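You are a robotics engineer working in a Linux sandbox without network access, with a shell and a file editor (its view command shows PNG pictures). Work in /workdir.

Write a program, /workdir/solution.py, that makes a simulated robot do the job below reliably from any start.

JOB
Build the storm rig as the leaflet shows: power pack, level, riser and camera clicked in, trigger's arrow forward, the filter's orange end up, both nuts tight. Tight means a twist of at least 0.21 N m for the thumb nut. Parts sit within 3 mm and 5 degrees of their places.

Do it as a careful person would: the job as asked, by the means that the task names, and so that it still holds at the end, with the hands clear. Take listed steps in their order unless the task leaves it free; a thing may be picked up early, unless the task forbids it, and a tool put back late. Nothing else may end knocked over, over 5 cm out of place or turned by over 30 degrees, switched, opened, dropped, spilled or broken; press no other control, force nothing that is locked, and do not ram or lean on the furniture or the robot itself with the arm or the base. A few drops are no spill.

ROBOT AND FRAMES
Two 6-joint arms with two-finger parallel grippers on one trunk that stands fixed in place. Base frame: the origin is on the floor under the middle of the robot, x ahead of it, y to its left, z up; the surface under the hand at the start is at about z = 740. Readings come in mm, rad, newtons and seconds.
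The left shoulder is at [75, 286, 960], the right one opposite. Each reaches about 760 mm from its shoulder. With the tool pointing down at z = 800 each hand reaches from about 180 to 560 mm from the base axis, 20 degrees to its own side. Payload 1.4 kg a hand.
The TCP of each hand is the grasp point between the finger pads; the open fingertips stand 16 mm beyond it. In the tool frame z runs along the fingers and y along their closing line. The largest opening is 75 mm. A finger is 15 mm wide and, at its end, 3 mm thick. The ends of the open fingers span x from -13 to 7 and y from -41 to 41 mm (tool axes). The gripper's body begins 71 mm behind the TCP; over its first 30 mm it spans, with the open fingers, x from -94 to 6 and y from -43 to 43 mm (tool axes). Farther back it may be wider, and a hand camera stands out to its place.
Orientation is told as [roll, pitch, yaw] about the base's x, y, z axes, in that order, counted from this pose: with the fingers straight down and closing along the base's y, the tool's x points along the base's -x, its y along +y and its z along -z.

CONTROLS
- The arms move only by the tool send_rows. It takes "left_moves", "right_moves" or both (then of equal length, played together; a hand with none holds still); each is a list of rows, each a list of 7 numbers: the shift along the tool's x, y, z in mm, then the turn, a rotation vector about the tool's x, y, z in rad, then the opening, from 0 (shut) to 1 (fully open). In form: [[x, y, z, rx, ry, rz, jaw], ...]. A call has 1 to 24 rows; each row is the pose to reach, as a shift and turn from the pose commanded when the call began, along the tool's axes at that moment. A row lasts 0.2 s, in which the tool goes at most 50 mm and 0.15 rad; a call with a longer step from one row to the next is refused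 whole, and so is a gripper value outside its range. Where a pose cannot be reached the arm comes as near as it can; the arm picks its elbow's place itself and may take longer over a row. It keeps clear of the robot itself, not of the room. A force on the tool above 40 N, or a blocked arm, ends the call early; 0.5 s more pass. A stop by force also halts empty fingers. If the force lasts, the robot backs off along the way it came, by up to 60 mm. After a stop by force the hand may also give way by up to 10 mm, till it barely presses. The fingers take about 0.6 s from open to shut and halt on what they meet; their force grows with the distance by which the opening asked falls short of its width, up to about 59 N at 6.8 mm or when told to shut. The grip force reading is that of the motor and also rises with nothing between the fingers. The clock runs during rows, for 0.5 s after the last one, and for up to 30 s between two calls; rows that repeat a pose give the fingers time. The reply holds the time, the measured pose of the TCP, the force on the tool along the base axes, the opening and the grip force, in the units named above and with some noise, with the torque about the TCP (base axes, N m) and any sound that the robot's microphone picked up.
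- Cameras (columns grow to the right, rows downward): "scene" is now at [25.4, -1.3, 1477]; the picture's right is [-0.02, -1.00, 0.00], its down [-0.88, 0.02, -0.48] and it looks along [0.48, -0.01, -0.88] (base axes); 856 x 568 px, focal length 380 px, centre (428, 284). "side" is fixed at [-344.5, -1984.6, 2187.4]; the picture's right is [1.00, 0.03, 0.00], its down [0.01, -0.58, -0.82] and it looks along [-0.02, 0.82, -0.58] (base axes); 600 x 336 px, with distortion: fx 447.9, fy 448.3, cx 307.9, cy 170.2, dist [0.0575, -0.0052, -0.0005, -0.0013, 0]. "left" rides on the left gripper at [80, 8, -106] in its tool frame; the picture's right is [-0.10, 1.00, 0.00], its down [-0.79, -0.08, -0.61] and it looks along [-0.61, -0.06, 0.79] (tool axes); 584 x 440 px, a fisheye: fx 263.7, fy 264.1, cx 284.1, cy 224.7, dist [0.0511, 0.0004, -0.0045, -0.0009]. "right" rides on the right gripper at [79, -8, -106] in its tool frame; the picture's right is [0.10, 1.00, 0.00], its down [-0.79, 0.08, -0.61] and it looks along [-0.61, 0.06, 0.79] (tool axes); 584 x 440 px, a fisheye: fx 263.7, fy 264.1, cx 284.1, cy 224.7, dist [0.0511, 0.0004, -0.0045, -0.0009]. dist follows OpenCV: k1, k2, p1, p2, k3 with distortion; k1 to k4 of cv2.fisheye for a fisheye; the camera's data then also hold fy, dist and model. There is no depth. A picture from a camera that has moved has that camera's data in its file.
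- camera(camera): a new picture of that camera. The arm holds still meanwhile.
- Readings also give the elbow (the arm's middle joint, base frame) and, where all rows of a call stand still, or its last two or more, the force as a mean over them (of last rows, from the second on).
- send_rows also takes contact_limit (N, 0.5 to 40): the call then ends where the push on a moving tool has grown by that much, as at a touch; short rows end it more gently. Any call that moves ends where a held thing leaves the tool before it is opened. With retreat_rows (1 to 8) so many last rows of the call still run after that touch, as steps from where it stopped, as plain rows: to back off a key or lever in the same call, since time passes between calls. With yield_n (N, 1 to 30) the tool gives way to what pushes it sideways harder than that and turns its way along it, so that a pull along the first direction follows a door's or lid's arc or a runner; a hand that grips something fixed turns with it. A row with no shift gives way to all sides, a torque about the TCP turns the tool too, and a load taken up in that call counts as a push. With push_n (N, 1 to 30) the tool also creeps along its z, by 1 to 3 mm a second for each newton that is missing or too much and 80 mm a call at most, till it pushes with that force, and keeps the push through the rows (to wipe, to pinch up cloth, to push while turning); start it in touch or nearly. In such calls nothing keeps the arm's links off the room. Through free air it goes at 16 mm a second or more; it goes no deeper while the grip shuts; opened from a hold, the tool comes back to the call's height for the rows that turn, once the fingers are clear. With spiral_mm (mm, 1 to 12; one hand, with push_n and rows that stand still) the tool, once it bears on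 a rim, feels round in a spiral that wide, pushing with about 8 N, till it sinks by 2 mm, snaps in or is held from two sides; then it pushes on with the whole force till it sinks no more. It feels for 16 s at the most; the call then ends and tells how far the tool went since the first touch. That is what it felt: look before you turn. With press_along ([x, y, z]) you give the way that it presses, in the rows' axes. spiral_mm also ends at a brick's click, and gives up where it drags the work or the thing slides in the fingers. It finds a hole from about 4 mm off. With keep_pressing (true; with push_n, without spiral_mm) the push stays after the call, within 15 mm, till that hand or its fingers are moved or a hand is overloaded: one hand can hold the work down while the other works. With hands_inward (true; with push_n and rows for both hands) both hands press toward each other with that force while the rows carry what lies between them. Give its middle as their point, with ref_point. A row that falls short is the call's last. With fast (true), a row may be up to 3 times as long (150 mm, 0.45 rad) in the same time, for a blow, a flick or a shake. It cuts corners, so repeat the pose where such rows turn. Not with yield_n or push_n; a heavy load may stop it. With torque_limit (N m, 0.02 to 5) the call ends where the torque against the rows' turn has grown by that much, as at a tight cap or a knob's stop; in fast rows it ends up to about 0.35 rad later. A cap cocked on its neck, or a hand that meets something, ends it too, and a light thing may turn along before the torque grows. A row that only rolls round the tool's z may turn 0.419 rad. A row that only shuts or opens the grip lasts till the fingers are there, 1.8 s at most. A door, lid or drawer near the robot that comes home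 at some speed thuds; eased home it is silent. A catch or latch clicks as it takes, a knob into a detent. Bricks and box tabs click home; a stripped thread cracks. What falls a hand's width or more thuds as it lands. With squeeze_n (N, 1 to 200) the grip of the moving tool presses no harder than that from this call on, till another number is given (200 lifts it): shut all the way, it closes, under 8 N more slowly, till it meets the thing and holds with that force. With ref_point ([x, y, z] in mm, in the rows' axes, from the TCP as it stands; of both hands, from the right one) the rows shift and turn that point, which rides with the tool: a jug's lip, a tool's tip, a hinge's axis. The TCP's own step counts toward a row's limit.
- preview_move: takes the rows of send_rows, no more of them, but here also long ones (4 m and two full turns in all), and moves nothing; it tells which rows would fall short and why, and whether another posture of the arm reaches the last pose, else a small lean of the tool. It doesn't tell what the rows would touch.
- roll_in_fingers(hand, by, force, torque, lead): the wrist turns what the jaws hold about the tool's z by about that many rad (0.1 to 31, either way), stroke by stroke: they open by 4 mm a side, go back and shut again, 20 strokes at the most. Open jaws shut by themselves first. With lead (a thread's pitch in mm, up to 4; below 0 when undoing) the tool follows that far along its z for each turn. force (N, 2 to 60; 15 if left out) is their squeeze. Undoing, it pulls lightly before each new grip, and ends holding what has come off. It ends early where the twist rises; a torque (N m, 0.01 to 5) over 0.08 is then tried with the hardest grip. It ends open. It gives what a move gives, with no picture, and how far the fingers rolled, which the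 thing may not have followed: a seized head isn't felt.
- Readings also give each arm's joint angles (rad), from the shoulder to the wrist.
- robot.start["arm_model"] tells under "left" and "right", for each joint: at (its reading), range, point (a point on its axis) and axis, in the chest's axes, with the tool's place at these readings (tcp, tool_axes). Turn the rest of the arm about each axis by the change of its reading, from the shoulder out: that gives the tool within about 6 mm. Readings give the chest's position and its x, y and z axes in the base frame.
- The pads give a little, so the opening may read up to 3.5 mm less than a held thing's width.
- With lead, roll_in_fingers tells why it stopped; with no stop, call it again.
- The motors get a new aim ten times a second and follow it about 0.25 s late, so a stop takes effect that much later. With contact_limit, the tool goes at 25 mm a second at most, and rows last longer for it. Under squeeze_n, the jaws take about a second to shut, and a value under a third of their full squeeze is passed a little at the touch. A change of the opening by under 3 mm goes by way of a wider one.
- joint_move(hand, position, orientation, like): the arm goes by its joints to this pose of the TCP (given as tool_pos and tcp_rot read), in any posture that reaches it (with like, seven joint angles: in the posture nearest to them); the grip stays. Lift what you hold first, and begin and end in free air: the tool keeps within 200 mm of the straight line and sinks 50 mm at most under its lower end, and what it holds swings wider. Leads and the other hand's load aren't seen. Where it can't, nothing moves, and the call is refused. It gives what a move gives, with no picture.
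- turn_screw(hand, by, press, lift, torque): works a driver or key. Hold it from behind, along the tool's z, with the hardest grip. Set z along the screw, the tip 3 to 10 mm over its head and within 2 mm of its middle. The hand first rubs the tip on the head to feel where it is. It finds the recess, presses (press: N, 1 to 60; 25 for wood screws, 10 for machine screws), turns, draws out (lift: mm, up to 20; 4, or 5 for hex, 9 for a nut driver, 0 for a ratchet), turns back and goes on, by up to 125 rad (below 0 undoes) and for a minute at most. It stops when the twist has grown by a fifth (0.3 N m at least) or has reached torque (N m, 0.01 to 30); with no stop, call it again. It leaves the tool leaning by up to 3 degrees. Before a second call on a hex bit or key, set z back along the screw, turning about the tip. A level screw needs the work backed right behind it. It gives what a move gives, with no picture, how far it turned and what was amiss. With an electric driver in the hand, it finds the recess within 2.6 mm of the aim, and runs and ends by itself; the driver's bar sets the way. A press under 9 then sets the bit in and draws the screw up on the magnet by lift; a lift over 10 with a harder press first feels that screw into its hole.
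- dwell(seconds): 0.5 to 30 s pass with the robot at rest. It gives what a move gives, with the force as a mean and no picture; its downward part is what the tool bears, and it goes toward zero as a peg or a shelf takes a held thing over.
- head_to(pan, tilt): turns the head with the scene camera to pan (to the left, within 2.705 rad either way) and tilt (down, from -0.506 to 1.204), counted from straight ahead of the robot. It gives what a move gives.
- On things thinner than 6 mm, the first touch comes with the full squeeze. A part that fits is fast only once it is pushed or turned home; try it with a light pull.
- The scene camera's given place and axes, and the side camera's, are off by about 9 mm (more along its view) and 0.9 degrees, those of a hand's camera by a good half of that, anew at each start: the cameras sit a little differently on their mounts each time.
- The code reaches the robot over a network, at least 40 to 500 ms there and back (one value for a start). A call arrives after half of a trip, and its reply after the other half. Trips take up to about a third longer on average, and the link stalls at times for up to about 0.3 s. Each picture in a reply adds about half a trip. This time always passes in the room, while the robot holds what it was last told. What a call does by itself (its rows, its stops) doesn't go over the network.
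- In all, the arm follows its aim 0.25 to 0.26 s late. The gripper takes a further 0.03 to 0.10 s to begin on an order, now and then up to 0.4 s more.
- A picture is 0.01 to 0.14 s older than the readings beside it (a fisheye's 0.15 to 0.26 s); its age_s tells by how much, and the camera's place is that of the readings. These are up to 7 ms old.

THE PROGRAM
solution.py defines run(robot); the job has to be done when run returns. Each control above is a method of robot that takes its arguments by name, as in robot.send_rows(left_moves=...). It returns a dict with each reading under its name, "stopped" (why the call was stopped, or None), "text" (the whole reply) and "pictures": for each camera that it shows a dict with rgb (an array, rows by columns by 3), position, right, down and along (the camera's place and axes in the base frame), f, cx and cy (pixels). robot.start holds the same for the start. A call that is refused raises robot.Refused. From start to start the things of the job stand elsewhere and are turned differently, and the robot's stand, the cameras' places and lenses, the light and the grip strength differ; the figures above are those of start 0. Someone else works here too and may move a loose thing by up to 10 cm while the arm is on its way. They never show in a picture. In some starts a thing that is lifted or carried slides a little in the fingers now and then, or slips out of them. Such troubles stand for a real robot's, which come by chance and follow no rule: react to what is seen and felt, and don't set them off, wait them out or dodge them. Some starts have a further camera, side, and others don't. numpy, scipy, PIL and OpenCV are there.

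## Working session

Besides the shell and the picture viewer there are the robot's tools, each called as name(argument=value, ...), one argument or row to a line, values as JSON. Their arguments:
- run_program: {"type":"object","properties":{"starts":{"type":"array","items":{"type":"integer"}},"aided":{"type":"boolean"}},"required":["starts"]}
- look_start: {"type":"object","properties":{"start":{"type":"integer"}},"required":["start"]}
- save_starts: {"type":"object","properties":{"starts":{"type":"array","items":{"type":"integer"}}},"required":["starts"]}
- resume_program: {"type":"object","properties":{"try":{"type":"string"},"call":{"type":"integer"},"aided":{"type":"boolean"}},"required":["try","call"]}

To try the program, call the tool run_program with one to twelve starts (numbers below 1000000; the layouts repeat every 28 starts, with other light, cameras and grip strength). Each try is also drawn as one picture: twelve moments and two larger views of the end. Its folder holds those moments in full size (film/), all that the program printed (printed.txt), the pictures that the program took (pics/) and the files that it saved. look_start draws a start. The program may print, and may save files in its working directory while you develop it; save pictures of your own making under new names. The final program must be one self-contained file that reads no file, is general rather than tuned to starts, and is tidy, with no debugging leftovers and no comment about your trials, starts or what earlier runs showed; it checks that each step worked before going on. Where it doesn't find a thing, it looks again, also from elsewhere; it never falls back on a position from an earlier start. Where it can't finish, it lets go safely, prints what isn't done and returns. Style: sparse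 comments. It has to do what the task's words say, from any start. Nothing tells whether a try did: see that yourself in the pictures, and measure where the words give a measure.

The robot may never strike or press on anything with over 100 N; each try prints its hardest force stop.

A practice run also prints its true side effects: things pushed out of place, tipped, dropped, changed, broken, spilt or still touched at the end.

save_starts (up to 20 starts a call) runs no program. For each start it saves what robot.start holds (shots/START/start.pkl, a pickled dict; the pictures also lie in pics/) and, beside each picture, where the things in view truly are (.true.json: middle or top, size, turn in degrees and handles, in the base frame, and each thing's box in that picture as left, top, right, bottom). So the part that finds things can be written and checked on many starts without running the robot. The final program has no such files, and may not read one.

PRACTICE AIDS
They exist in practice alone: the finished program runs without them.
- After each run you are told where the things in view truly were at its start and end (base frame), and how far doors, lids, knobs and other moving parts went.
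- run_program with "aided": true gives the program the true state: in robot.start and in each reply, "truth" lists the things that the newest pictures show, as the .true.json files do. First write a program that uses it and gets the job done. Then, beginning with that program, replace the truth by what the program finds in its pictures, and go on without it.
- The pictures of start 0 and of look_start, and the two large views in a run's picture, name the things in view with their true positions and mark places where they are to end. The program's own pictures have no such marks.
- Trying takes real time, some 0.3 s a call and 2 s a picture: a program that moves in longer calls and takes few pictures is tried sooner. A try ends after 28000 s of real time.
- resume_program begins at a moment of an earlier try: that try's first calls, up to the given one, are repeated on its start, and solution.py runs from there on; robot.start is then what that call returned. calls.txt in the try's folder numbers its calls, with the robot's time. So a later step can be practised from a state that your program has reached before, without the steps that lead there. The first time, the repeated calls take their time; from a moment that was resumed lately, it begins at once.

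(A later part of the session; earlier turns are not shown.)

```bash
cd /workdir && cat src/h_eyes.py
```

```text
# ---------------------------------------------------------------- seeing

Fit = namedtuple('Fit', 'M prior spread info merit')
# What gives a thing away: a colour, the heights at which it shows, and the width of that patch.
CUES = {PLATE: (YELLOW, [9], 200), ROOF: (SLATE, [3], 190), LEAFLET: (PAPER, [90, 130, 170], 250),
        RISER: (BLUE, [35], 50), NUT: (RED, [10], 28), LEVEL: (LIME, [18], 18), TRIGGER: (ORANGE, [20], 36),
        FILTER_STAND: (AMBER, [85, 95], 40), CAMERA: (BLACK, [35], 100), POST_STAND: (STEEL, [40, 70, 100, 130], 14),
        PACK: (BLACK, [22], 50), WEIGHT: (GREY, [10], 48), HOLDER: (GREY, [10, 25, 45, 65], 50)}
KIT = [*CUES, WEIGHT, NUT]
IN_STANDS = {FILTER_STAND: [(DARK_FILTER, pose((0, -20.5, 5)) @ spin(0, 0.03)), (TALL_FILTER, pose((0, 20.5, 5)) @ spin(0, 0.03))],
             POST_STAND: [(POST, pose((-35, 0, 5))), (POST, pose((35, 0, 5)))]}
MERITS = (0.62, 0.48)
UPRIGHT = np.array([0.15, 0.002, 0.002])
ADRIFT = np.array([4, 4, 4, 0.1, 0.1, 0.1])
BETWEEN_VIEWS = np.diag(np.square([1.2, 1.2, 1.2, 0.01, 0.01, 0.01]))


def on_table(shift, turn):
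    return np.r_[shift, shift, UPRIGHT, turn]


class Eyes:
    """Keeps track of the arms and of the things on the table."""

    def __init__(self, robot):
        self.robot, self.belief, self.rng = robot, Belief(), np.random.default_rng(0)
        self.arms = [Arm(self.belief, name) for name in ('left', 'right')]
        self.neck = Frame(self.belief, np.eye(4), np.zeros(6))
        self.head = Frame(self.belief, np.eye(4), [6, 6, 9, 0.012, 0.012, 0.012], self.neck)
        self.catch, self.sprung = None, False
        self.whites, self.table = {}, np.array([[200.0, -600], [750, 350]])
        self.take(robot.start)
        for arm in self.arms:
            arm.mount = inv(arm.told(arm.q)) @ told_pose(robot.start['pictures'][arm.name])
            arm.camera = Frame(self.belief, arm.mount, [4, 4, 7, 0.007, 0.007, 0.007], arm)
        self.things = [Thing(self.belief, kind) for kind in sorted(KIT, key=KIT.index)]
        self.plate = self.things[0]
        for stand in self.things[:]:
            for kind, local in IN_STANDS.get(stand.kind, ()):
                self.things.append(Thing(self.belief, kind))
                self.things[-1].reset(stand, local, [1.2, 0.8, 0.4, 0.02, 0.006, 0.015])
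                self.things[-1].known, self.things[-1].rack = True, (stand, local)

    def take(self, reply):
        for arm in self.arms:
            turn = Rotation.from_euler('xyz', reply[arm.name + '_tcp_rot']).as_matrix()
            arm.read(pose(reply[arm.name + '_tool_pos'], turn) @ TOOL_DOWN)
            arm.opening, arm.borne = reply[arm.name + '_grip_width'], reply[arm.name + '_wrist_force'][2] > 9
        return self.listen(reply)

    def listen(self, reply):
        for sound in re.findall(r'\w+', str(reply.get('heard', ''))):
            self.catch = sound if sound in ('snap', 'pop') else self.catch
            self.sprung = {'snap': False, 'pop': True}.get(sound, self.sprung)
        return reply

    def clicked(self):
        return self.catch == 'snap'

    def present(self):
        return [t for t in self.things if all(u.known for u in self.things if t.rides_on(u))]

    def riders(self, thing):
        return [t for t in self.things if t.rides_on(thing) and t.known or t is thing]

    # -- pictures

    def picture(self, arm=None):
        name = arm.name if arm else 'scene'
        return self.view(self.listen(self.robot.camera(camera=name))['pictures'][name], arm)

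    def view(self, picture, arm=None):
        if not arm:
            self.neck.local = told_pose(picture)
        view = View(picture, arm.camera if arm else self.head)
        for other in self.arms:
            links = UPPER_BALLS, FOREARM_BALLS, WRIST_BALLS, hand_balls(other.opening)
            for T, balls in zip(other.kin.frames(other.q), links[:0 if other is arm else 2 if other.held else 4]):
                view.block(apply(T, balls[:, :3]), balls[:, 3] + 3)
        spots = grid(*(np.linspace(40, n - 40, 34) for n in view.size))
        ground = self.ground(view, spots)
        bare = view.shows(spots) & (ground > self.table[0]).all(1) & (ground < self.table[1]).all(1)
        bare &= first_hits(self.scene(view), view.rays(spots))[1] < 0
        self.whites[arm] = view.balance(spots[bare], self.whites.get(arm, 150.0))
        return view

    @staticmethod
    def ground(view, uv):
        eye, rays = view.camera.T[:3, 3], view.rays(uv) @ view.camera.T[:3, :3].T
        return eye[:2] + rays[:, :2] * (TABLE - eye[2]) / np.minimum(rays[:, 2:], -0.01)

    def scene(self, view, apart=()):
        to_camera = inv(view.camera.T)
        scene = [(t.shape, to_camera @ t.T) for t in self.present() if t not in apart] + [(SHELF, to_camera @ pose((7, 0, 0)))]
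        for arm in self.arms:
            if arm.held or arm.camera is view.camera:
                hand = fingers(FINGER_ROOTS, arm.opening) + ([] if arm in apart else fingers(FINGER_TIPS, arm.opening))
                scene += [(shape, to_camera @ arm.T @ L) for shape, L in hand + [(GRIPPER_BODY, np.eye(4))]]
        return scene

    def match(self, view, thing):
        riders = self.riders(thing)
        return Match(view, [(t.shape, inv(thing.T) @ t.T) for t in riders], self.scene(view, riders), thing.fallen)

    # -- following what is known

    def fit(self, match, M, spread, turns=None):
        """The best fit near M. `turns` are tried about the subject's z on top of its doubt."""
        size, J = match.size(M), match.pixel_rates(M)[1]
        loose = np.sqrt(np.diag(J @ spread @ J.T).max() + size ** 2 * np.diag(spread)[3:].max())
        starts = [(M, M)]
        if turns is not None or loose > 2:
            pace = np.clip(3.5 / size, 0.06, 0.2)
            count = int(min(2.5 * np.sqrt(spread[5, 5]), 0.5) / pace)
            found = sorted(match.search(M, spread, np.arange(-count, count + 1) * pace if turns is None else turns),
                           key=lambda item: -item[0])
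            starts = []
            for score, N in found:
                if score > 0.7 * found[0][0] and all(gap(N, other)[1] > 0.5 for other, _ in starts):
                    starts.append((N, M if turns is None else pose(M[:3, 3], N[:3, :3])))
        fits = []
        for N, prior in starts[:4]:
            reach = np.clip(min(2.5 * loose, size / 6), 3, 9)
            N, share, info = match.refine(N, prior, spread, np.geomspace(reach, 2, 3 + (reach > 5)))
            fits.append(Fit(N, prior, spread, info, share * np.sqrt(match.colours(N)[1])))
        return max(fits, key=lambda fit: fit.merit, default=Fit(M, M, spread, np.zeros((6, 6)), 0.0))

    def accept(self, view, frame, fit):
        after = np.linalg.inv(np.linalg.inv(fit.spread) + fit.info)
        self.belief.correct(self.belief.relation(frame, view.camera), fit.spread, untwist(inv(fit.prior) @ fit.M), after)

    def expected(self, view, frame):
        M = inv(view.camera.T) @ frame.T
        blur = norm(M[:3, 3]) / view.f[0]
        noise = np.r_[np.full(3, 0.1 + 0.25 * blur), np.full(3, 0.002 + 0.002 * blur)]
        return M, self.belief.spread(frame, view.camera) + np.diag(noise ** 2)

    def see_fingers(self, view, arm):
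        match = Match(view, fingers(FINGER_TIPS, arm.opening), self.scene(view, [arm]))
        M, spread = self.expected(view, arm)
        fit = self.fit(match, M, spread)
        if fit.merit > 0.5:
            self.accept(view, arm, fit)

    def track(self, view, thing, learn=True, least=0.45):
        """True if the thing shows where it is expected, False if it should but doesn't, None if it is out of sight."""
        match, (M, spread) = self.match(view, thing), self.expected(view, thing)
        in_sight = match.colours(M)[0]
        if in_sight < 0.15:
            return None
        fit = self.fit(match, M, spread)
        shift = untwist(inv(M) @ fit.M)
        surprise = shift @ np.linalg.solve(spread, shift)
        if fit.merit > least and surprise < (40 if fit.merit < 0.7 else 80):
            if learn:
                self.accept(view, thing, fit)
            return True
        return False if in_sight > (0.6 if fit.merit > 0.15 else 0.25) else None

    def middle(self, thing):
        return apply(thing.T, thing.shape.middle)

    def loose(self):
        return [t for t in self.things if t.known and t.parent is None]

    def look(self, arm, *subjects):
        """Follows what a hand's camera shows, the subjects each by itself. Gives the view and what was seen."""
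        view, seen = self.picture(arm), {}
        away = {t: norm(self.middle(t) - view.camera.T[:3, 3]) for t in self.loose() if t.kind is not LEAFLET}
        if not arm.held:
            self.see_fingers(view, arm)
        near = sorted((t for t in away if away[t] < 330 + 2 * t.shape.reach), key=lambda t: away[t] / t.shape.reach)
        racked = [t for t in self.things if t.parent in near and t.parent.kind in IN_STANDS]
        for thing in dict.fromkeys([*near, *racked, *subjects]):
            seen[thing] = self.track(view, thing)
        verdicts = Counter(seen.values())
        if verdicts[False] > max(verdicts[True], 1):
            # When most things seem to have moved, it is the arm that stands off its reading.
            arm.forget(Kinematics.SLACK, 1.0, 4 * Kinematics.SPREAD[Kinematics.SLACK])
            seen = {thing: verdict or self.track(view, thing) for thing, verdict in seen.items()}
        for thing in near:
            in_sight = self.match(view, thing).colours(inv(view.camera.T) @ thing.T)[0]
            missed = seen[thing] is False and (any(seen.values()) or thing in subjects and thing is not self.plate)
            if not thing.fallen and (missed or not thing.examined and in_sight > 0.7 and away[thing] < 340):
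                seen[thing] = self.examine(view, thing, seen[thing])
            if seen[thing]:
                thing.misses = 0
                if thing.kind.rests and len(thing.kind.twins) == 1 and thing.front < 1.5 and away[thing] < 340:
                    self.check_front(view, thing)
        return view, seen

    def check_front(self, view, thing):
        """Some parts look much the same from behind. Adds up the evidence, and turns the part about if need be."""
        match, (M, spread) = self.match(view, thing), self.expected(view, thing)
        ahead, about = (self.fit(match, P, spread + np.diag(on_table(2, 0.01) ** 2)) for P in (M, M @ spin(2, PI)))
        thing.front += match.favour(ahead.M, about.M) + 4 * (ahead.merit - about.merit)
        if thing.front < -0.4:
            self.note('turned about', thing.kind.name, thing.front)
            thing.front *= -1
            thing.reset(None, thing.T @ spin(2, PI), ADRIFT / 2 if thing.fallen else on_table(3, 0.04))
            self.track(view, thing)

    def examine(self, view, thing, seen):
        """Makes sure which way round a thing stands, and looks for it near by if it has been moved."""
        if thing.examined and not thing.kind.grips:
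            return None
        match, spot = self.match(view, thing), self.middle(thing)[:2]
        merit = self.fit(match, *self.expected(view, thing)).merit if seen else 0.0
        if not (seen and thing.kind.round):
            seen = self.find(view, thing, max(merit + 0.04, 0.55), [spot], 4) or seen
        if not seen:
            spots = [other for other in self.likely_spots(view, thing, 8) if norm(other - spot) < 160]
            seen = any(self.find(view, thing, least, spots) for least in MERITS)
        if not seen and norm(self.middle(thing) - view.camera.T[:3, 3]) < 340:
            thing.misses += 1
            if not thing.examined or thing.misses > 1 and thing is not self.plate:
                thing.not_at.append(spot)
                thing.lose()
        thing.examined |= seen
        return seen

    # -- finding things

    def unexplained(self, view, apart=()):
        """A mask of the pixels that show the table's top or something on it that is not accounted for."""
        uv = grid(*(np.arange(1.5, n, 4) for n in view.size))
        rays = view.rays(uv)
        free = (first_hits(self.scene(view, apart), rays, -0.5)[1] < 0) & view.shows(uv)
        return cv2.resize(np.float32(free.reshape(len(np.unique(uv[:, 0])), -1).T), tuple(view.size)) > 0.9

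    def likely_spots(self, view, thing, count):
        """Places on the table where the thing's telling colour shows and nothing known accounts for it."""
        colour, heights, width = CUES[thing.kind]
        xs, ys = (np.arange(a, b, 5.0) for a, b in zip(*self.table + ((-15,), (15,))))
        uv = view.pixel(grid(heights, xs, ys)[:, [1, 2, 0]] + TABLE * EZ)
        tones = view.sample(uv, view.tones)
        sign = np.max([likeness(tones, tone(np.multiply(colour[:3], shade))) for shade in (1, colour[3])], 0)
        sign *= np.clip(norm(tones - tone(np.ones(3))) / 0.15 - 0.5, 0, 1)
        free = view.sample(uv, np.float32(self.unexplained(view, self.riders(thing))))
        if np.ptp(colour[:3]) < 0.05:
            ground = self.ground(view, uv)
            free *= ((ground > self.table[0] + 10) & (ground < self.table[1] - 10)).all(1)
        sign, free = (cv2.GaussianBlur(v.reshape(len(heights), len(xs), -1).mean(0), (0, 0), width / 16)
                      for v in (sign * free, free))
        sign /= 0.2 + 0.8 * free
        if view.camera is not self.head:
            sign *= np.hypot(xs[:, None] - view.camera.T[0, 3], ys - view.camera.T[1, 3]) < 420
        spots = []
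        while len(spots) < count and sign.max() > 0.08:
            i, j = np.unravel_index(sign.argmax(), sign.shape)
            spots.append((xs[i], ys[j]))
            cv2.circle(sign, (int(j), int(i)), int(5 + width / 10), 0, -1)
        return spots

    def scan(self, view, match, T, doubt, alike):
        """The best fit about the pose T, turned any way unless it looks alike from all sides."""
        M, seen = inv(view.camera.T) @ T, adjoint(inv(T)) @ view.camera.jacobian()
        count = 1 if alike else int(2 * PI / np.clip(6 / match.size(M), 0.13, 0.26)) + 1
        spread = seen @ self.belief.P @ seen.T + np.diag(np.square(doubt))
        return self.weighed(match, self.fit(match, M, spread, np.arange(count) * 2 * PI / count))

    @staticmethod
    def weighed(match, fit):
        in_sight = match.colours(fit.M)[0]
        return fit._replace(merit=fit.merit * (0.7 + 0.3 * in_sight) * (in_sight > 0.35))

    def overlaps(self, thing, T):
        others = {other: (other.T, 0) for other in self.present() if not other.rides_on(thing)}
        return np.mean(distances(others, apply(T, thing.shape.skin), 0) < -2.5) > 0.15

    def ruled_out(self, thing, T, merit):
        return merit < 0.7 and any(norm(apply(T, thing.shape.middle)[:2] - wrong) < 20 for wrong in thing.not_at)

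    def find(self, view, thing, merit, spots=None, shift=None):
        """Looks for a thing that stands upright on the table."""
        match, shift, best = self.match(view, thing), shift or 4 + thing.shape.reach / 7, None
        for spot in self.likely_spots(view, thing, 5) if spots is None else spots:
            fit = self.scan(view, match, standing(*spot, 0) @ pose(-match.middle * (1, 1, 0)),
                            [shift, shift, 0.6, 0.006, 0.006, 0.15], thing.kind.round)
            if fit.merit > merit and not self.ruled_out(thing, view.camera.T @ fit.M, fit.merit):
                best, merit = fit, fit.merit
            if merit > 0.8:
                break
        if best is None:
            return False
        thing.reset(None, levelled(view.camera.T @ best.M), on_table(40, 0.3))
        thing.known, thing.misses, thing.front = True, 0, 0.0
        M, spread = self.expected(view, thing)
        N, _, info = self.match(view, thing).refine(best.M, M, spread, (2,))
        self.accept(view, thing, Fit(N, M, spread, info, merit))
        return True

    def outline_table(self, view):
        """Finds the rectangle that takes in the most of the table's colour and the least of any other."""
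        xs, ys = np.arange(120, 1050, 8.0), np.arange(-1000, 800, 8.0)
        uv = view.pixel(grid(xs, ys, [TABLE]))
        off = np.abs(view.sample(uv, cv2.blur(view.tones, (3, 3))) - tone(np.ones(3)))
        gain = ((off < (0.6, 0.2, 0.2)).all(1) - 0.5) * view.sample(uv, np.float32(self.unexplained(view)))
        gain, spans = gain.reshape(len(xs), -1), [slice(None), slice(None)]
        for axis in (1, 0, 1, 0):
            total = np.cumsum(gain[spans[0]].sum(0) + 0.1 if axis else gain[:, spans[1]].sum(1) + 0.1)
            last = (total - np.minimum.accumulate(total)).argmax()
            spans[axis] = slice(total[:last + 1].argmin(), last + 1)
        if len(xs[spans[0]]) > 30 and len(ys[spans[1]]) > 60:
            self.table = np.array([xs[spans[0]][[0, -1]], ys[spans[1]][[0, -1]]]).T

    def find_missing(self, view, merits=MERITS):
        for merit in merits:
            for thing in self.things:
                if not (thing.known or thing.fallen) and self.find(view, thing, merit):
                    thing.examined = False
                    if thing.kind is LEAFLET and view.camera is self.head:
                        self.outline_table(view)

    def survey(self):
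        """Checks every thing with the head camera and looks for those that are missing."""
        view = self.picture()
        if not self.plate.known:
            self.outline_table(view)
        for thing in self.loose():
            if thing.fallen or thing.examined and not thing.kind.grips:
                continue
            if self.track(view, thing, learn=False) is False and self.find(view, thing, MERITS[0]):
                thing.examined = False
        self.find_missing(view)
        return view

    # -- finding what has fallen

    def odd_spots(self, view, thing, count):
        """Points on the table or on things, where the picture shows the thing's colours instead of theirs."""
        if thing.kind is POST:
            return self.strips(view, thing, count)
        xs, ys = (np.arange(1.0, n, 3) for n in view.size)
        uv, eye, scene = grid(xs, ys), view.camera.T[:3, 3], self.scene(view, [thing])
        depth, owner, colours, _ = first_hits(scene, view.rays(uv), up=view.camera.T[2, :3])
        rays = view.rays(uv) @ view.camera.T[:3, :3].T
        depth = np.minimum(depth, (TABLE - eye[2]) / np.minimum(rays[:, 2], -0.01))
        X, tones = eye + depth[:, None] * rays, view.sample(uv, view.tones).reshape(len(xs), -1, 3)
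        due = tone(np.where(owner[:, None] < 0, 1.0, colours)).reshape(tones.shape)
        off = np.array([tones - np.roll(due, shift, (0, 1)) for shift in grid([-1, 0, 1], [-1, 0, 1])])
        off[..., 0] -= np.clip(off[..., 0], -0.7, 0)
        own = np.max([likeness(tones, tone(shade * colour[:3])) for colour in np.unique(thing.shape.colours, axis=0)
                      for shade in (1, colour[3])], 0)

        def amid(mask):
            return cv2.erode(np.uint8(mask.reshape(own.shape)), np.ones((3, 3)))
        fair = view.shows(uv) & ((X[:, :2] > self.table[0]) & (X[:, :2] < self.table[1])).all(1)
        fair &= owner < [shape for shape, _ in scene].index(SHELF)
        busy = norm(view.sample(uv, cv2.morphologyEx(view.tones, cv2.MORPH_GRADIENT, np.ones((3, 3))))).reshape(own.shape)
        odd = np.maximum(norm(off).min(0), 1.4 * (busy - np.median(busy)) * amid(fair & (owner < 0)))
        sign = own * np.clip(odd / 0.4 - 0.5, 0, 1) * amid(fair)
        away = norm(X[:, :2] - self.middle(thing)[:2])
        blur = np.median(thing.shape.hi - thing.shape.lo) * view.f[0] / np.median(depth[np.argsort(away)[:50]]) / 9 + 0.5
        sign = cv2.GaussianBlur(sign, (0, 0), blur).ravel() / (1 + away / 200)
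        spots = []
        while len(spots) < count and sign.max() > 0.06:
            i = sign.argmax()
            spots.append(X[i] + rays[i] / min(rays[i, 2], -0.4) * np.min(thing.shape.hi - thing.shape.lo) / 2 * (1, 1, 0))
            sign[norm(uv - uv[i]) < 8 * blur] = 0
        return spots

    def strips(self, view, thing, count):
        """Points on the table about which two edges run side by side, as along a lying post."""
        centre = np.r_[self.middle(thing)[:2], TABLE + 10]
        X = centre + grid(*[np.arange(-160, 161) * 2.5] * 2, [0])
        uv, flat = view.pixel(X), [t for t in self.loose() if t.shape.hi[2] < 45]
        fair = view.sample(uv, np.float32(self.unexplained(view, [thing, *flat])))
        fair *= ((X[:, :2] > self.table[0] + 8) & (X[:, :2] < self.table[1] - 8)).all(1)
        top = np.float32(np.c_[view.sample(uv, view.tones)[:, 0], fair]).reshape(321, 321, 2)
        sign = np.zeros((321, 321), np.float32)
        for angle in range(0, 180, 3):
            turn = cv2.getRotationMatrix2D((160, 160), angle, 1)
            light, fair = cv2.split(cv2.warpAffine(top, turn, (321, 321)))
            edge = np.minimum(np.abs(np.gradient(light, axis=0)), 0.15) * cv2.erode(fair, np.ones((3, 1)))
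            edge = cv2.dilate(cv2.blur(edge, (75, 1)), np.ones((3, 1)))
            both = np.minimum(np.roll(edge, 4, 0), np.roll(edge, -4, 0))
            sign = np.maximum(sign, cv2.warpAffine(both, cv2.invertAffineTransform(turn), (321, 321)))
        spots, sign = [], sign.ravel()
        while len(spots) < count and sign.max() > 0.03:
            spots.append(X[sign.argmax()])
            sign[norm(X - spots[-1]) < 45] = 0
        return spots

    def lying_poses(self, view, thing, spots):
        """The ways in which a fallen thing may lie at these spots or at its haunts: (merit, pose, rest), best first."""
        others, shift, found = self.scene(view, [thing]), 3 + thing.shape.reach / 6, []
        for spot, rest in itertools.product(spots, thing.kind.rests):
            fit = self.scan(view, Match(view, [(thing.shape, rest)], others, True), pose(spot),
                            [shift, shift, 3, 0.04, 0.04, 0.15], thing.kind.round and abs(rest[2, 2]) > 0.99)
            found.append((fit.merit, view.camera.T @ fit.M @ rest, rest))
        for T in thing.haunts:
            match = self.match(view, thing)
            fit = self.weighed(match, self.fit(match, inv(view.camera.T) @ T, np.diag(ADRIFT ** 2)))
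            found.append((fit.merit, view.camera.T @ fit.M, None))
        found = [(merit, T, rest) for merit, T, rest in found
                 if not (self.ruled_out(thing, T, merit) or self.overlaps(thing, T))]
        return sorted(found, key=lambda item: -item[0])

    def agree(self, sights, T, root):
        """Fits one pose to several pictures, each given as a match and the inverse of its camera's pose."""
        spread = root @ root.T
        for match, C in sights:
            fit = self.fit(match, C @ T, spread + BETWEEN_VIEWS)
            if fit.merit > 0.35:
                T, spread = inv(C) @ fit.M, np.linalg.inv(np.linalg.inv(fit.spread) + fit.info)
        fits = [self.fit(match, C @ T, BETWEEN_VIEWS) for match, C in sights]
        weights = [match.colours(fit.M)[0] + 0.05 for (match, _), fit in zip(sights, fits)]
        merits = [fit.merit * (1 + min(match.favour(fit.M), 0)) for (match, _), fit in zip(sights, fits)]
        return np.average(merits, weights=weights) * min(1, 0.6 + 0.3 * sum(weights)), T

    def decide(self, thing, sights, guesses):
        """Takes the guess at a fallen thing's pose that suits all the pictures best. False if none does."""
        options = [(*self.agree(sights, T, np.diag(ADRIFT / 4)), np.diag(ADRIFT / 4), False) for T in thing.haunts[:2]]
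        for _, T, rest in guesses:
            merit, T = self.agree(sights, T, np.diag(ADRIFT))
            sunk = max(TABLE - apply(T, thing.shape.skin)[:, 2].min(), 0)
            options.append((merit - 0.05 - 0.015 * max(sunk - 2, 0), raised(T, sunk), np.diag(ADRIFT / 2), False))
            if rest is not None:
                z = min((TABLE, self.plate.T[2, 3] + 9), key=lambda z: abs((T @ inv(rest))[2, 3] - z))
                root = adjoint(inv(rest)) * on_table(3, 0.08)
                merit, T = self.agree(sights, levelled(T @ inv(rest), z) @ rest, root)
                options.append((merit, levelled(T @ inv(rest), z) @ rest, root, z == TABLE and rest[2, 2] > 0.99))
        merit, T, root, upright = max(options, key=lambda option: option[0], default=(0, None, None, None))
        self.note('decide', thing.kind.name, [(round(o[0], 2), round(np.degrees(lean_of(o[1])))) for o in options])
        if merit > 0.42:
            thing.reset(None, T, root)
            thing.known, thing.examined, thing.fallen, thing.astray = True, True, not upright, False
        return thing.known
```

```bash
cd /workdir && cat src/j_skills.py
```

```text
# ---------------------------------------------------------------- handling parts

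Seat = namedtuple('Seat', 'base at entry drop')
GRIP_SPREAD = np.array([1.0, 0.3, 1.0, 0.01, 0.015, 0.01])
CREEP_SPREAD = np.array([0.3, 0.05, 0.3, 0.002, 0.005, 0.002])
SLIDE_SPREAD = np.array([3, 0.3, 3, 0.01, 0.08, 0.02])
SEAT_SPREAD = np.array([0.4, 0.4, 0.4, 0.006, 0.006, 0.012])
PITCH, THREAD, TIGHT = 1.25, 7.0, 0.29


def short_of(seat, part):
    return (inv(seat.base.T @ seat.at) @ part.T)[:3, 3] @ unit(seat.entry)


def aside_of(seat, part):
    return norm(np.cross((inv(seat.base.T @ seat.at) @ part.T)[:3, 3], unit(seat.entry)))


def mouth_of(seat):
    """How far short of its seat a part has surely entered."""
    return 0.9 * norm(seat.entry) - 3


def lies_in(seat, part):
    return (short_of(seat, part) < mouth_of(seat) and aside_of(seat, part) < 4
            and gap(seat.base.T @ seat.at @ part.kind.twins, part.T)[1].min() < 0.2)


class Skills(Hands):
    def see_held(self, view, arm, slid):
        """Follows the part in the hand; with `slid` it is also looked for farther down and turned in the fingers."""
        part = arm.held
        self.belief.loosen(arm.grasp.slot, CREEP_SPREAD)
        if slid:
            match, (M, spread) = self.match(view, part), self.expected(view, part)
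            downs = unit(np.array([EZ, -EZ @ arm.T[:3, :3] * (1, 0, 1)]))
            moves = np.vstack([*(pose(length * downs) for length in (0, 4, 8, 12, 16)),
                               pose(8 * EZ) @ spin(1, np.array([-0.24, -0.12, 0.12, 0.24])) @ pose(-8 * EZ)])[1:]
            merits = [self.fit(match, inv(view.camera.T) @ arm.T @ move @ inv(arm.T) @ part.T, BETWEEN_VIEWS / 2).merit
                      for move in moves]
            if max(merits) > max(merits[0], self.fit(match, M, spread).merit - 0.1) + 0.18:
                arm.grasp.local = moves[np.argmax(merits)] @ arm.grasp.local
                self.belief.loosen(arm.grasp.slot, SLIDE_SPREAD)
                self.note('slid', untwist(moves[np.argmax(merits)]), np.round(merits, 2).tolist())
        if self.track(view, part, least=0.3) is False and slid:
            self.belief.loosen(arm.grasp.slot, SLIDE_SPREAD)
            self.track(view, part)

    def watch(self, arm, base=None, slid=False):
        """Looks at the part in the hand and at what it is to meet. A pinched filter shows only edge-on."""
        before = base and base.T
        view, _ = self.look(arm, *filter(None, [base]))
        if not (arm.held.kind in FILTERS and arm.grip.width < 5):
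            self.see_held(view, arm, slid)
        if base and (base not in self.present() or norm(base.T[:3, 3] - before[:3, 3]) > 15):
            raise Setback(f'the {base.kind.name} does not stand as expected')

    def witness(self, arm, base):
        """The other hand's camera checks from the side how the part sits in the fingers."""
        other, point = self.other(arm), self.middle(arm.held)
        options = self.viewpoints(other, point, 170, 280, self.obstacles(other), 500)
        sights = unit(apply(other.kin.frames(options)[3], other.camera.local[:3, 3]) - point)
        for q in options[np.argsort(-np.abs(sights @ arm.T[:3, 1]))[:3]]:
            try:
                self.travel(other, q)
            except NoWay:
                continue
            view = self.look(other, base)[0]
            self.see_fingers(view, arm)
            before = arm.grasp.local
            self.belief.loosen(arm.grasp.slot, SLIDE_SPREAD)
            self.see_held(view, arm, True)
            self.note('witness', untwist(inv(before) @ arm.grasp.local) * np.r_[1, 1, 1, 57, 57, 57])
            return self.park(other)

    def tool_for(self, arm, T):
        """The tool's pose that brings the held part to T."""
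        return T @ inv(arm.held.T) @ arm.T

    def best_twin(self, costs, arm, grip, kind, T, layout):
        for margin in (1, 0):
            found = costs(arm, grip, kind, T, layout, margin)
            if np.isfinite(found.min()):
                return kind.twins[found.argmin()]
        raise Setback(f'there is no room for the hand at the {kind.name}')

    def actual_grip(self, arm):
        return replace(arm.grip, T=inv(arm.held.T) @ arm.T)

    def held_twin(self, costs, arm, T, base=None):
        return self.best_twin(costs, arm, self.actual_grip(arm), arm.held.kind, T, self.layout(base))

    def close_in(self, arm, thing, hold):
        """Brings the open fingers round a thing. `hold` is the tool's pose in the thing's frame."""
        def check():
            seen = self.look(arm, thing)[1][thing]
            if thing.kind.round:
                thing.local = thing.local @ spin(2, yaw_of(inv(thing.T) @ before))
            unseen = seen is False and not (self.other(arm).held or thing.shows_poorly())
            if unseen or max(gap(before, thing.T) / np.array([18, 0.25])) > 1:
                raise Setback(f'the {thing.kind.name} does not stand as expected')
            q = arm.kin.joints(backed(thing.T @ hold, np.array([0, 15, 30])))
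            if clearance(arm, q, arm.jaw, without(self.obstacles(arm, thing), thing))[0].min() < -5:
                raise Setback(f'something stands in the way to the {thing.kind.name}')
        before = thing.T
        self.go(arm, backed(thing.T @ hold, BACK_OFF))
        check()
        self.reach(arm, backed(thing.T @ hold, BACK_OFF - 5), 8)
        self.reach(arm, backed(thing.T @ hold, 26), 3, 10)
        check()
        if gap(arm.T, backed(thing.T @ hold, 26))[0] > 4:
            self.reach(arm, backed(thing.T @ hold, 26), 3, 10)
        if arm.grip.width == FULL_OPENING:
            return self.straddle(arm, thing, thing.T @ hold)
        if self.straight(arm, thing.T @ hold, 6, contact_limit=14):
            self.straight(arm, backed(arm.T, 5), 6)
        self.reach(arm, thing.T @ hold, 1.3, 6, contact_limit=14)

    def straddle(self, arm, part, T, roll=0.08):
        """One fingertip pushes a flat filter along; the other is then rolled down past its far edge."""
        def rolled(angles):
            return tip @ twist(np.multiply.outer(angles, np.r_[0, 0, 0, np.cross(EY, down)])) @ inv(tip)
        tip, down = pose((0, FULL_OPENING / 2, FINGER[0, 0])), -EZ @ T[:3, :3]
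        self.reach(arm, raised(T @ pose(5 * EY) @ rolled(roll), 3), 1.2, 4)
        self.straight(arm, raised(arm.T, -10), 2, contact_limit=3)
        self.press(arm, -EZ, 2, 4)
        self.note('tip down', apply(arm.T, [[0, 37.5, 16], [0, -37.5, 16]]))
        along = -T[:3, 1] @ arm.T[:3, :3]
        self.play(arm, line(np.eye(4), pose(20 * along), 12), push_n=2, press_along=down.tolist())
        self.note('pushed', apply(arm.T, [[0, 37.5, 16], [0, -37.5, 16]]))
        share = np.linspace(0.1, 1, 10)
        self.play(arm, pose(np.outer(share, 3 * along)) @ rolled(-roll * share), push_n=10, press_along=down.tolist())
        self.note('rolled', apply(arm.T, [[0, 37.5, 16], [0, -37.5, 16]]))
        part.local = pose(T[:3, 1] * ((arm.T - T)[:3, 3] @ T[:3, 1])) @ part.local

    def toward(self, arm, T):
        """Goes straight toward T, as far as the arm reaches."""
        path = line(arm.T, T, int(gap(arm.T, T)[0]))
        path = path[np.cumprod(joint_room(arm.kin.joints(path)) > 0) > 0]
        if len(path):
            self.straight(arm, path[-1], 14)

    def back_off(self, arm, distance=BACK_OFF):
        self.toward(arm, backed(arm.T, distance))

    def let_go(self, arm, play=4.0, distance=BACK_OFF):
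        arm.held = None
        self.set_jaw(arm, open_for(arm.grip, play))
        arm.bear(0)
        self.back_off(arm, distance)

    def take_hold(self, part, way, hold=None):
        arm, grip, kind = way.arm, way.grip, part.kind
        if hold is None:
            hold = self.best_twin(pick_costs, arm, grip.closing(), kind, part.T, without(self.layout(part), part)) @ grip.T
        arm.jaw, arm.grip, closing = open_for(grip), grip, replace(grip, T=hold).closing().T
        self.close_in(arm, part, closing)
        offset = untwist(inv(arm.T) @ part.T @ closing) * (1, 0, 1, 0, 1, 0)
        self.set_jaw(arm, 0)
        if not arm.holds():
            self.let_go(arm, 9)
            raise Setback(f'the fingers did not get hold of the {kind.name}')
        arm.held, arm.aim, arm.failures = part, arm.told(arm.q), 0
        arm.sure = grip.fine and isinstance(part.parent, (Thing, type(None))) and not part.fallen
        arm.grasp.reset(arm, twist(offset), GRIP_SPREAD * (1 if arm.sure else (2, 2, 2, 4, 3, 4)))
        part.reset(arm.grasp, inv(grip.T), np.zeros(6))
        arm.bear(kind.mass)

    def pick(self, part, way):
        kind, seated = part.kind, part.rides_on(self.plate)
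        self.take_hold(part, way)
        part.haunts, sunk = [part.T], max(TABLE - apply(part.T, part.shape.skin)[:, 2].min(), 0)
        lift = part.T[:3, :3] @ seat_offsets(kind)[2] if seated else lift_offsets(kind)[-1] + sunk * EZ
        self.reach(way.arm, pose(lift) @ way.arm.T, 4, 8)
        if kind in RACKED:
            self.toward(way.arm, raised(way.arm.T, 18))

    def put_down(self, arm, spot):
        part = arm.held
        spot = spot @ self.held_twin(pick_costs, arm, spot)
        self.go(arm, self.tool_for(arm, raised(spot, 22)))
        self.watch(arm, slid=True)
        things, table, _ = clearance(arm, arm.kin.joints(self.tool_for(arm, spot))[None], arm.opening, self.layout(part))
        if min(flat_distances(self.layout(part), apply(spot, part.shape.skin)).min() + 2, things[0] + 6, table[0] + 4) < 0:
            raise Setback(f'there is no room to set the {part.kind.name} down')
        self.reach(arm, self.tool_for(arm, raised(spot, 5)), 2, 8, contact_limit=16)
        if self.straight(arm, self.tool_for(arm, raised(spot, -5)), 3, contact_limit=5) and (part.T - spot)[2, 3] > 3:
            self.press(arm, -EZ, 4)
        part.fallen = lean_of(spot) > 0.05
        if part.fallen:
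            part.reset(None, spot, ADRIFT)
        else:
            part.reset(None, levelled(part.T), on_table(3, 0.04))
        part.setbacks.clear()
        self.let_go(arm, 8)
        if self.look(arm, part)[1][part] is False:
            part.lose(fallen=True)
            raise Setback(f'the {part.kind.name} did not stay as it was set down')

    def pass_on(self, plan):
        """One hand takes a part over from the other."""
        giver = plan.give.arm
        self.go(giver, self.tool_for(giver, plan.T))
        self.watch(giver, slid=True)
        self.take_hold(giver.held, plan.take, plan.hold)
        self.let_go(giver, 9)

    def slide_plate(self, way, goal):
        """The plate is too heavy to carry: the hand takes half of its weight and slides it. The arm gives like a spring."""
        arm, plate = way.arm, self.plate
        self.take_hold(plate, way)
        try:
            stopped = self.straight(arm, raised(arm.T, 8), 6)
            for _ in range(36):
                here, strain = levelled(plate.T), inv(arm.aim) @ arm.told(arm.q)
                steps = max(gap(here, goal) / np.array([18, 0.09]))
                if stopped or steps < 0.25 or norm(strain[:3, 3]) > 85:
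                    break
                stopped = self.straight(arm, slide(here, goal, int(steps) + 2)[1] @ inv(here) @ arm.T, 10)
            self.note('strain', untwist(strain) * np.r_[1, 1, 1, 57, 57, 57], _)
            if not stopped:
                self.play(arm, line(np.eye(4), inv(arm.aim) @ arm.told(arm.q), 12))
        finally:
            plate.reset(None, levelled(plate.T), on_table(5, 0.05))
            plate.known, plate.fallen = True, False
            self.let_go(arm, 8)
        self.look(arm, plate)

    def drag(self, part, way, shift):
        """Draws a part over the table with shut fingertips."""
        arm, before = way.arm, part.T
        arm.jaw = 0
        self.go(arm, raised(part.T @ way.grip.T, 25))
        for height in (12, 5):
            unseen = self.look(arm, part)[1][part] is False and not part.shows_poorly()
            moved = self.middle(part) - apply(before, part.shape.middle)
            if unseen or norm(moved) > 18:
                raise Setback(f'the {part.kind.name} does not stand as expected')
            self.reach(arm, pose(moved + height * EZ) @ before @ way.grip.T, 1.0, 6)
        self.straight(arm, raised(arm.T, -12), 3, contact_limit=4)
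        self.press(arm, -EZ, 8)
        start = arm.T
        for share in np.linspace(0, 1, int(norm(shift) / 25) + 2)[1:]:
            self.straight(arm, pose(share * shift + (arm.T - start)[2, 3] * EZ) @ start, 6, push_n=8,
                          press_along=(-EZ @ arm.T[:3, :3]).tolist())
        part.reset(None, pose((arm.T - start)[:3, 3] * (1, 1, 0)) @ part.T, adjoint(inv(pose(R=part.T[:3, :3]))) * on_table(10, 0.2))
        self.reach(arm, raised(arm.T, 25), 5, 10)
        if not self.look(arm, part)[1][part] and part.fallen:
            raise Setback(f'the {part.kind.name} has not moved as expected')

    # -- fitting

    def press(self, arm, direction, force, rows=6, **options):
        along = direction @ arm.T[:3, :3]
        return self.play(arm, [np.eye(4)] * rows, push_n=force, press_along=along.tolist(), **options)

    def slide_in(self, arm, seat):
        """Slides the held part sideways into its seat. Force would wedge it or tip the rig: the hand leads it, rocking."""
        inward = -seat.base.T[:3, :3] @ unit(seat.entry)
        along, across, up = np.array([inward, np.cross(inward, EZ), EZ]) @ arm.T[:3, :3]
        share, lead, stalls = np.linspace(0.1, 1, 10)[:, None], 0.0, 0
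        wave = np.sin(2 * PI * share)
        while stalls < 3 and (short := short_of(seat, arm.held)) > -0.5:
            step = min(short + 7, 11) - lead
            feel = 1.2 * stalls * (wave * across + np.sin(4 * PI * share) * up)
            self.play(arm, twist(np.c_[share * step * along + feel, 0.045 * (short < 15) * wave * across]))
            gone = short - short_of(seat, arm.held)
            lead, stalls = lead + step - gone, stalls + (gone < 1.5)
            self.note('led', short - gone, lead)
        self.play(arm, line(np.eye(4), pose(-0.7 * lead * along), 4))

    def press_home(self, arm, part, clicks):
        """Presses on a part's top with shut fingertips; it then lies flat in its seat."""
        def over(height):
            return backed(pose(apply(part.T, part.kind.top) + height * EZ, turn), FINGER[0, 0])
        turn = arm.T[:3, :3]
        self.set_jaw(arm, 0)
        self.reach(arm, over(20), 3, 12)
        self.look(arm, part)
        self.reach(arm, over(8), 1.5, 8)
        self.straight(arm, over(-4), 3, contact_limit=5)
        for force in (12, 18, 24) if clicks else (8,):
            if not self.clicked():
                self.press(arm, -EZ, force, 8)
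        self.reach(arm, over(30), 6, 10)

    def lower_in(self, arm, seat, T):
        """Lowers the held part into its seat, feeling for it if need be. Gives how far short it first touched."""
        down, part = -seat.base.T[:3, 2], arm.held
        self.straight(arm, T, 3, contact_limit=6)
        touch = short_of(seat, part)
        self.note('lowered', (inv(seat.base.T @ seat.at) @ part.T)[:3, 3])
        if touch > max(mouth_of(seat), seat.drop + 3):
            self.press(arm, down, 10 if part.kind.clicks else 8, spiral_mm=3)
            self.note('spiral', (inv(seat.base.T @ seat.at) @ part.T)[:3, 3])
        if not (seat.drop or self.clicked() or short_of(seat, part) > mouth_of(seat)):
            self.press(arm, down, 12 if part.kind.clicks else 6, 8)
        return touch

    def engage(self, arm, seat, twin, aside, unsure):
        """One try at working the held part into its seat, aimed `aside` of the middle."""
        kind, (base, at, entry, drop) = arm.held.kind, seat
        depth, out = norm(entry), unit(entry)

        def tool(distance, up=0.0):
            return self.tool_for(arm, base.T @ at @ pose(distance * out + up * EZ + aside) @ twin)
        self.go(arm, tool(depth + HOVER, 10))
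        self.catch = None
        self.watch(arm, base, slid=True)
        if unsure:
            self.witness(arm, base)
        # That a long part has slid hardly shows.
        spare = 3.5 * (kind in RACKED)
        for height, within, speed in ((6, 1.5, 8), (3, 0.9, 4)):
            self.reach(arm, tool(depth + height + spare), within, speed, contact_limit=16)
            if arm.borne and out[2]:
                return arm.regard_slid(short_of(seat, arm.held) - depth)
            self.watch(arm, base)
        self.note('aimed', (inv(base.T @ at) @ arm.held.T)[:3, 3])
        self.reach(arm, tool(depth + 2.5 + spare), 0.9, 4)
        touch = self.lower_in(arm, seat, tool(drop - 2)) if out[2] else self.slide_in(arm, seat)
        self.watch(arm, base)
        self.note('seen', (inv(base.T @ at) @ arm.held.T)[:3, 3])
        if short_of(seat, arm.held) > depth + 1 and out[2]:
            arm.regard_slid(touch - depth)

    def insert(self, arm, seat):
        """Brings the held part into a seat, which lies at `at` in the frame of `base`, and leaves it there."""
        part, (base, at, entry, drop) = arm.held, seat
        twin, out = self.held_twin(seat_costs, arm, base.T @ at, base), unit(entry)
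        part.haunts[1:] = [base.T @ at @ pose(share * entry) @ twin for share in (0, 0.5, 1)]
        for attempt in range(4):
            doubts = attempt + arm.failures + (part.kind in RACKED) * (2 - arm.sure)
            self.engage(arm, seat, twin, np.cross(out, self.rng.normal(size=3)) * 0.5 * (attempt > 1), doubts > 1)
            short = short_of(seat, part)
            if self.clicked() or short < max(drop + 4, mouth_of(seat) * (attempt > 0)) and aside_of(seat, part) < 8:
                self.set_seated(part, seat)
                self.let_go(arm, distance=NUT_BACK_OFF if part.kind is NUT else BACK_OFF)
                return self.finish(arm, part, seat, short > drop + 3)
            self.reach(arm, pose((norm(entry) + HOVER - short) * base.T[:3, :3] @ out) @ arm.T, 4, 8)
        raise Setback(f'the {part.kind.name} did not go home')

    def set_seated(self, part, seat):
        out, short = unit(seat.entry), short_of(seat, part) * (part.kind is NUT)
        twin = min(part.kind.twins, key=lambda twin: gap(seat.base.T @ seat.at @ twin, part.T)[1])
        part.reset(seat.base, seat.at @ pose(short * out) @ twin, SEAT_SPREAD + 1.5 * np.r_[out, 0, 0, 0])
        part.fallen = False

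    def confirm(self, arm, part, seen):
        """Looks from other sides for a part that hasn't shown in its seat. A filter shows best from the front."""
        eyes, face, verdicts = [arm.camera.T[:3, 3]], -self.plate.T[:3, 1] * (part.kind in FILTERS), [seen]
        for _ in range(3):
            view = self.visit(self.arms, self.middle(part), (170, 260), eyes, face)
            if view:
                eyes.append(view.camera.T[:3, 3])
                verdicts.append(self.track(view, part) and bool(self.match(view, part).favour(inv(view.camera.T) @ part.T) > -0.3))
                self.note('confirm', verdicts[-1], self.match(view, part).favour(inv(view.camera.T) @ part.T))
                if verdicts[-1]:
                    return
        if False in verdicts:
            part.lose(fallen=True)
            raise Setback(f'the {part.kind.name} is not in its seat')

    def finish(self, arm, part, seat, doubtful):
        """Checks a part that has been left in its seat, and presses it home if need be."""
        kind, seen = part.kind, self.look(arm, part)[1][part]
        self.note('left', (inv(seat.base.T @ seat.at) @ part.T)[:3, 3], self.catch, seen)
        high = not self.clicked() if kind.clicks else doubtful or seen is False or short_of(seat, part) > 2
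        if high and kind.top and seat.entry[2]:
            with contextlib.suppress(Setback):
                self.press_home(arm, part, kind.clicks)
            seen = self.look(arm, part)[1][part]
            self.note('pressed home', (inv(seat.base.T @ seat.at) @ part.T)[:3, 3], self.catch, seen)
        if kind.clicks and self.clicked():
            return
        if not seen:
            self.confirm(arm, part, seen)
        if kind.clicks or kind is not NUT and short_of(seat, part) > (1.8 if kind is TRIGGER else 3):
            raise Setback(f'the {kind.name} is not home')

    # -- screwing

    def twist_on(self, arm, rows):
        return float(np.dot(self.play(arm, rows)[arm.name + '_ft_torque'], -arm.T[:3, 2]))

    def stroke_range(self, arm, nut, seat, grip):
        """The longest run of turns about a nut, clockwise, that the hand has room for."""
        yaws = np.arange(0, -4 * PI, -0.035)
        tools = pose(apply(seat.base.T @ seat.at, THREAD * EZ)) @ spin(2, yaws) @ grip.T
        free = set(roomy(arm, tools, open_for(grip, 5), without(self.layout(nut), nut))[0])
        runs = [list(run) for fits, run in itertools.groupby(range(len(yaws)), free.__contains__) if fits]
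        return yaws[max(runs, key=len, default=[])]

    def snug(self, arm, tools, friction):
        """Turns on in small steps while the twist grows. True once the nut is tight."""
        twists = []
        for before, T in itertools.pairwise(arm.told(arm.kin.joints(tools))):
            twists.append(self.twist_on(arm, [inv(before) @ T] * 2) - friction)
            if len(twists) > 2 and np.mean(twists[-3:]) > TIGHT:
                self.note('snug', np.round(twists, 2).tolist())
                return True
            if len(twists) > 11 and np.mean(twists[-3:]) < 0.06:
                break
        self.note('not snug', np.round(twists, 2).tolist())
        return False

    def screw(self, nut, seat):
        """Runs a nut down its stud stroke by stroke, and tightens it."""
        def tools(turns):
            return pose(nut.T[:3, 3]) @ spin(2, turns) @ grip.T

        def place():
            return np.abs(wrap(yaws - yaw_of(arm.T @ inv(grip.T)))).argmin()
        grip, frictions = usable_grips(NUT)[0], []
        arm, yaws = max(((arm, self.stroke_range(arm, nut, seat, grip)) for arm in self.arms), key=lambda way: len(way[1]))
        if len(yaws) < 25:
            raise Setback('there is no room to turn the nut')
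        arm.grip, arm.jaw = grip, open_for(grip, 5)
        above = raised(tools(yaws), NUT_BACK_OFF - 8)
        self.go(arm, above[np.minimum(joint_room(arm.kin.joints(above)), 0.15).argmax()])
        self.look(arm, nut)
        self.reach(arm, tools(yaws[place()]), 2, 6, contact_limit=10)
        for _ in range(int(3 * THREAD / PITCH * 2 * PI / np.ptp(yaws))):
            self.follow(arm, arm.kin.joints(tools(yaws[place()::-1])))
            self.look(arm, nut)
            self.reach(arm, tools(yaws[0]), 1.2, 6)
            self.set_jaw(arm, 0)
            if not arm.holds():
                self.let_go(arm, 5, NUT_BACK_OFF)
                self.confirm(arm, nut, None)
                raise Setback('the fingers did not get hold of the nut')
            helix = raised(tools(yaws), (yaws - yaws[0]) * PITCH / (2 * PI) - 0.5)
            tight = False
            if self.follow(arm, arm.kin.joints(helix), torque_limit=0.12):
                tight = self.snug(arm, helix[place():], np.median(frictions or 0.08))
            else:
                frictions.append(self.twist_on(arm, [np.eye(4)]))
            nut.local = raised(nut.local, (yaws[place()] - yaws[0]) * PITCH / (2 * PI))
            self.belief.loosen(nut.slot, [0.3, 0.3, 0.4, 0, 0, 0])
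            self.note('stroke', np.ptp(yaws), (inv(seat.at) @ nut.local)[:3, 3], np.round(frictions[-1:], 2).tolist())
            self.set_jaw(arm, open_for(grip, 5))
            if tight:
                self.back_off(arm, NUT_BACK_OFF)
                self.look(arm, nut)
                if (inv(seat.at) @ nut.local)[2, 3] > 3:
                    raise Setback('the nut binds before it bears on the roof')
                return
        raise Setback('the nut does not get tight')
```

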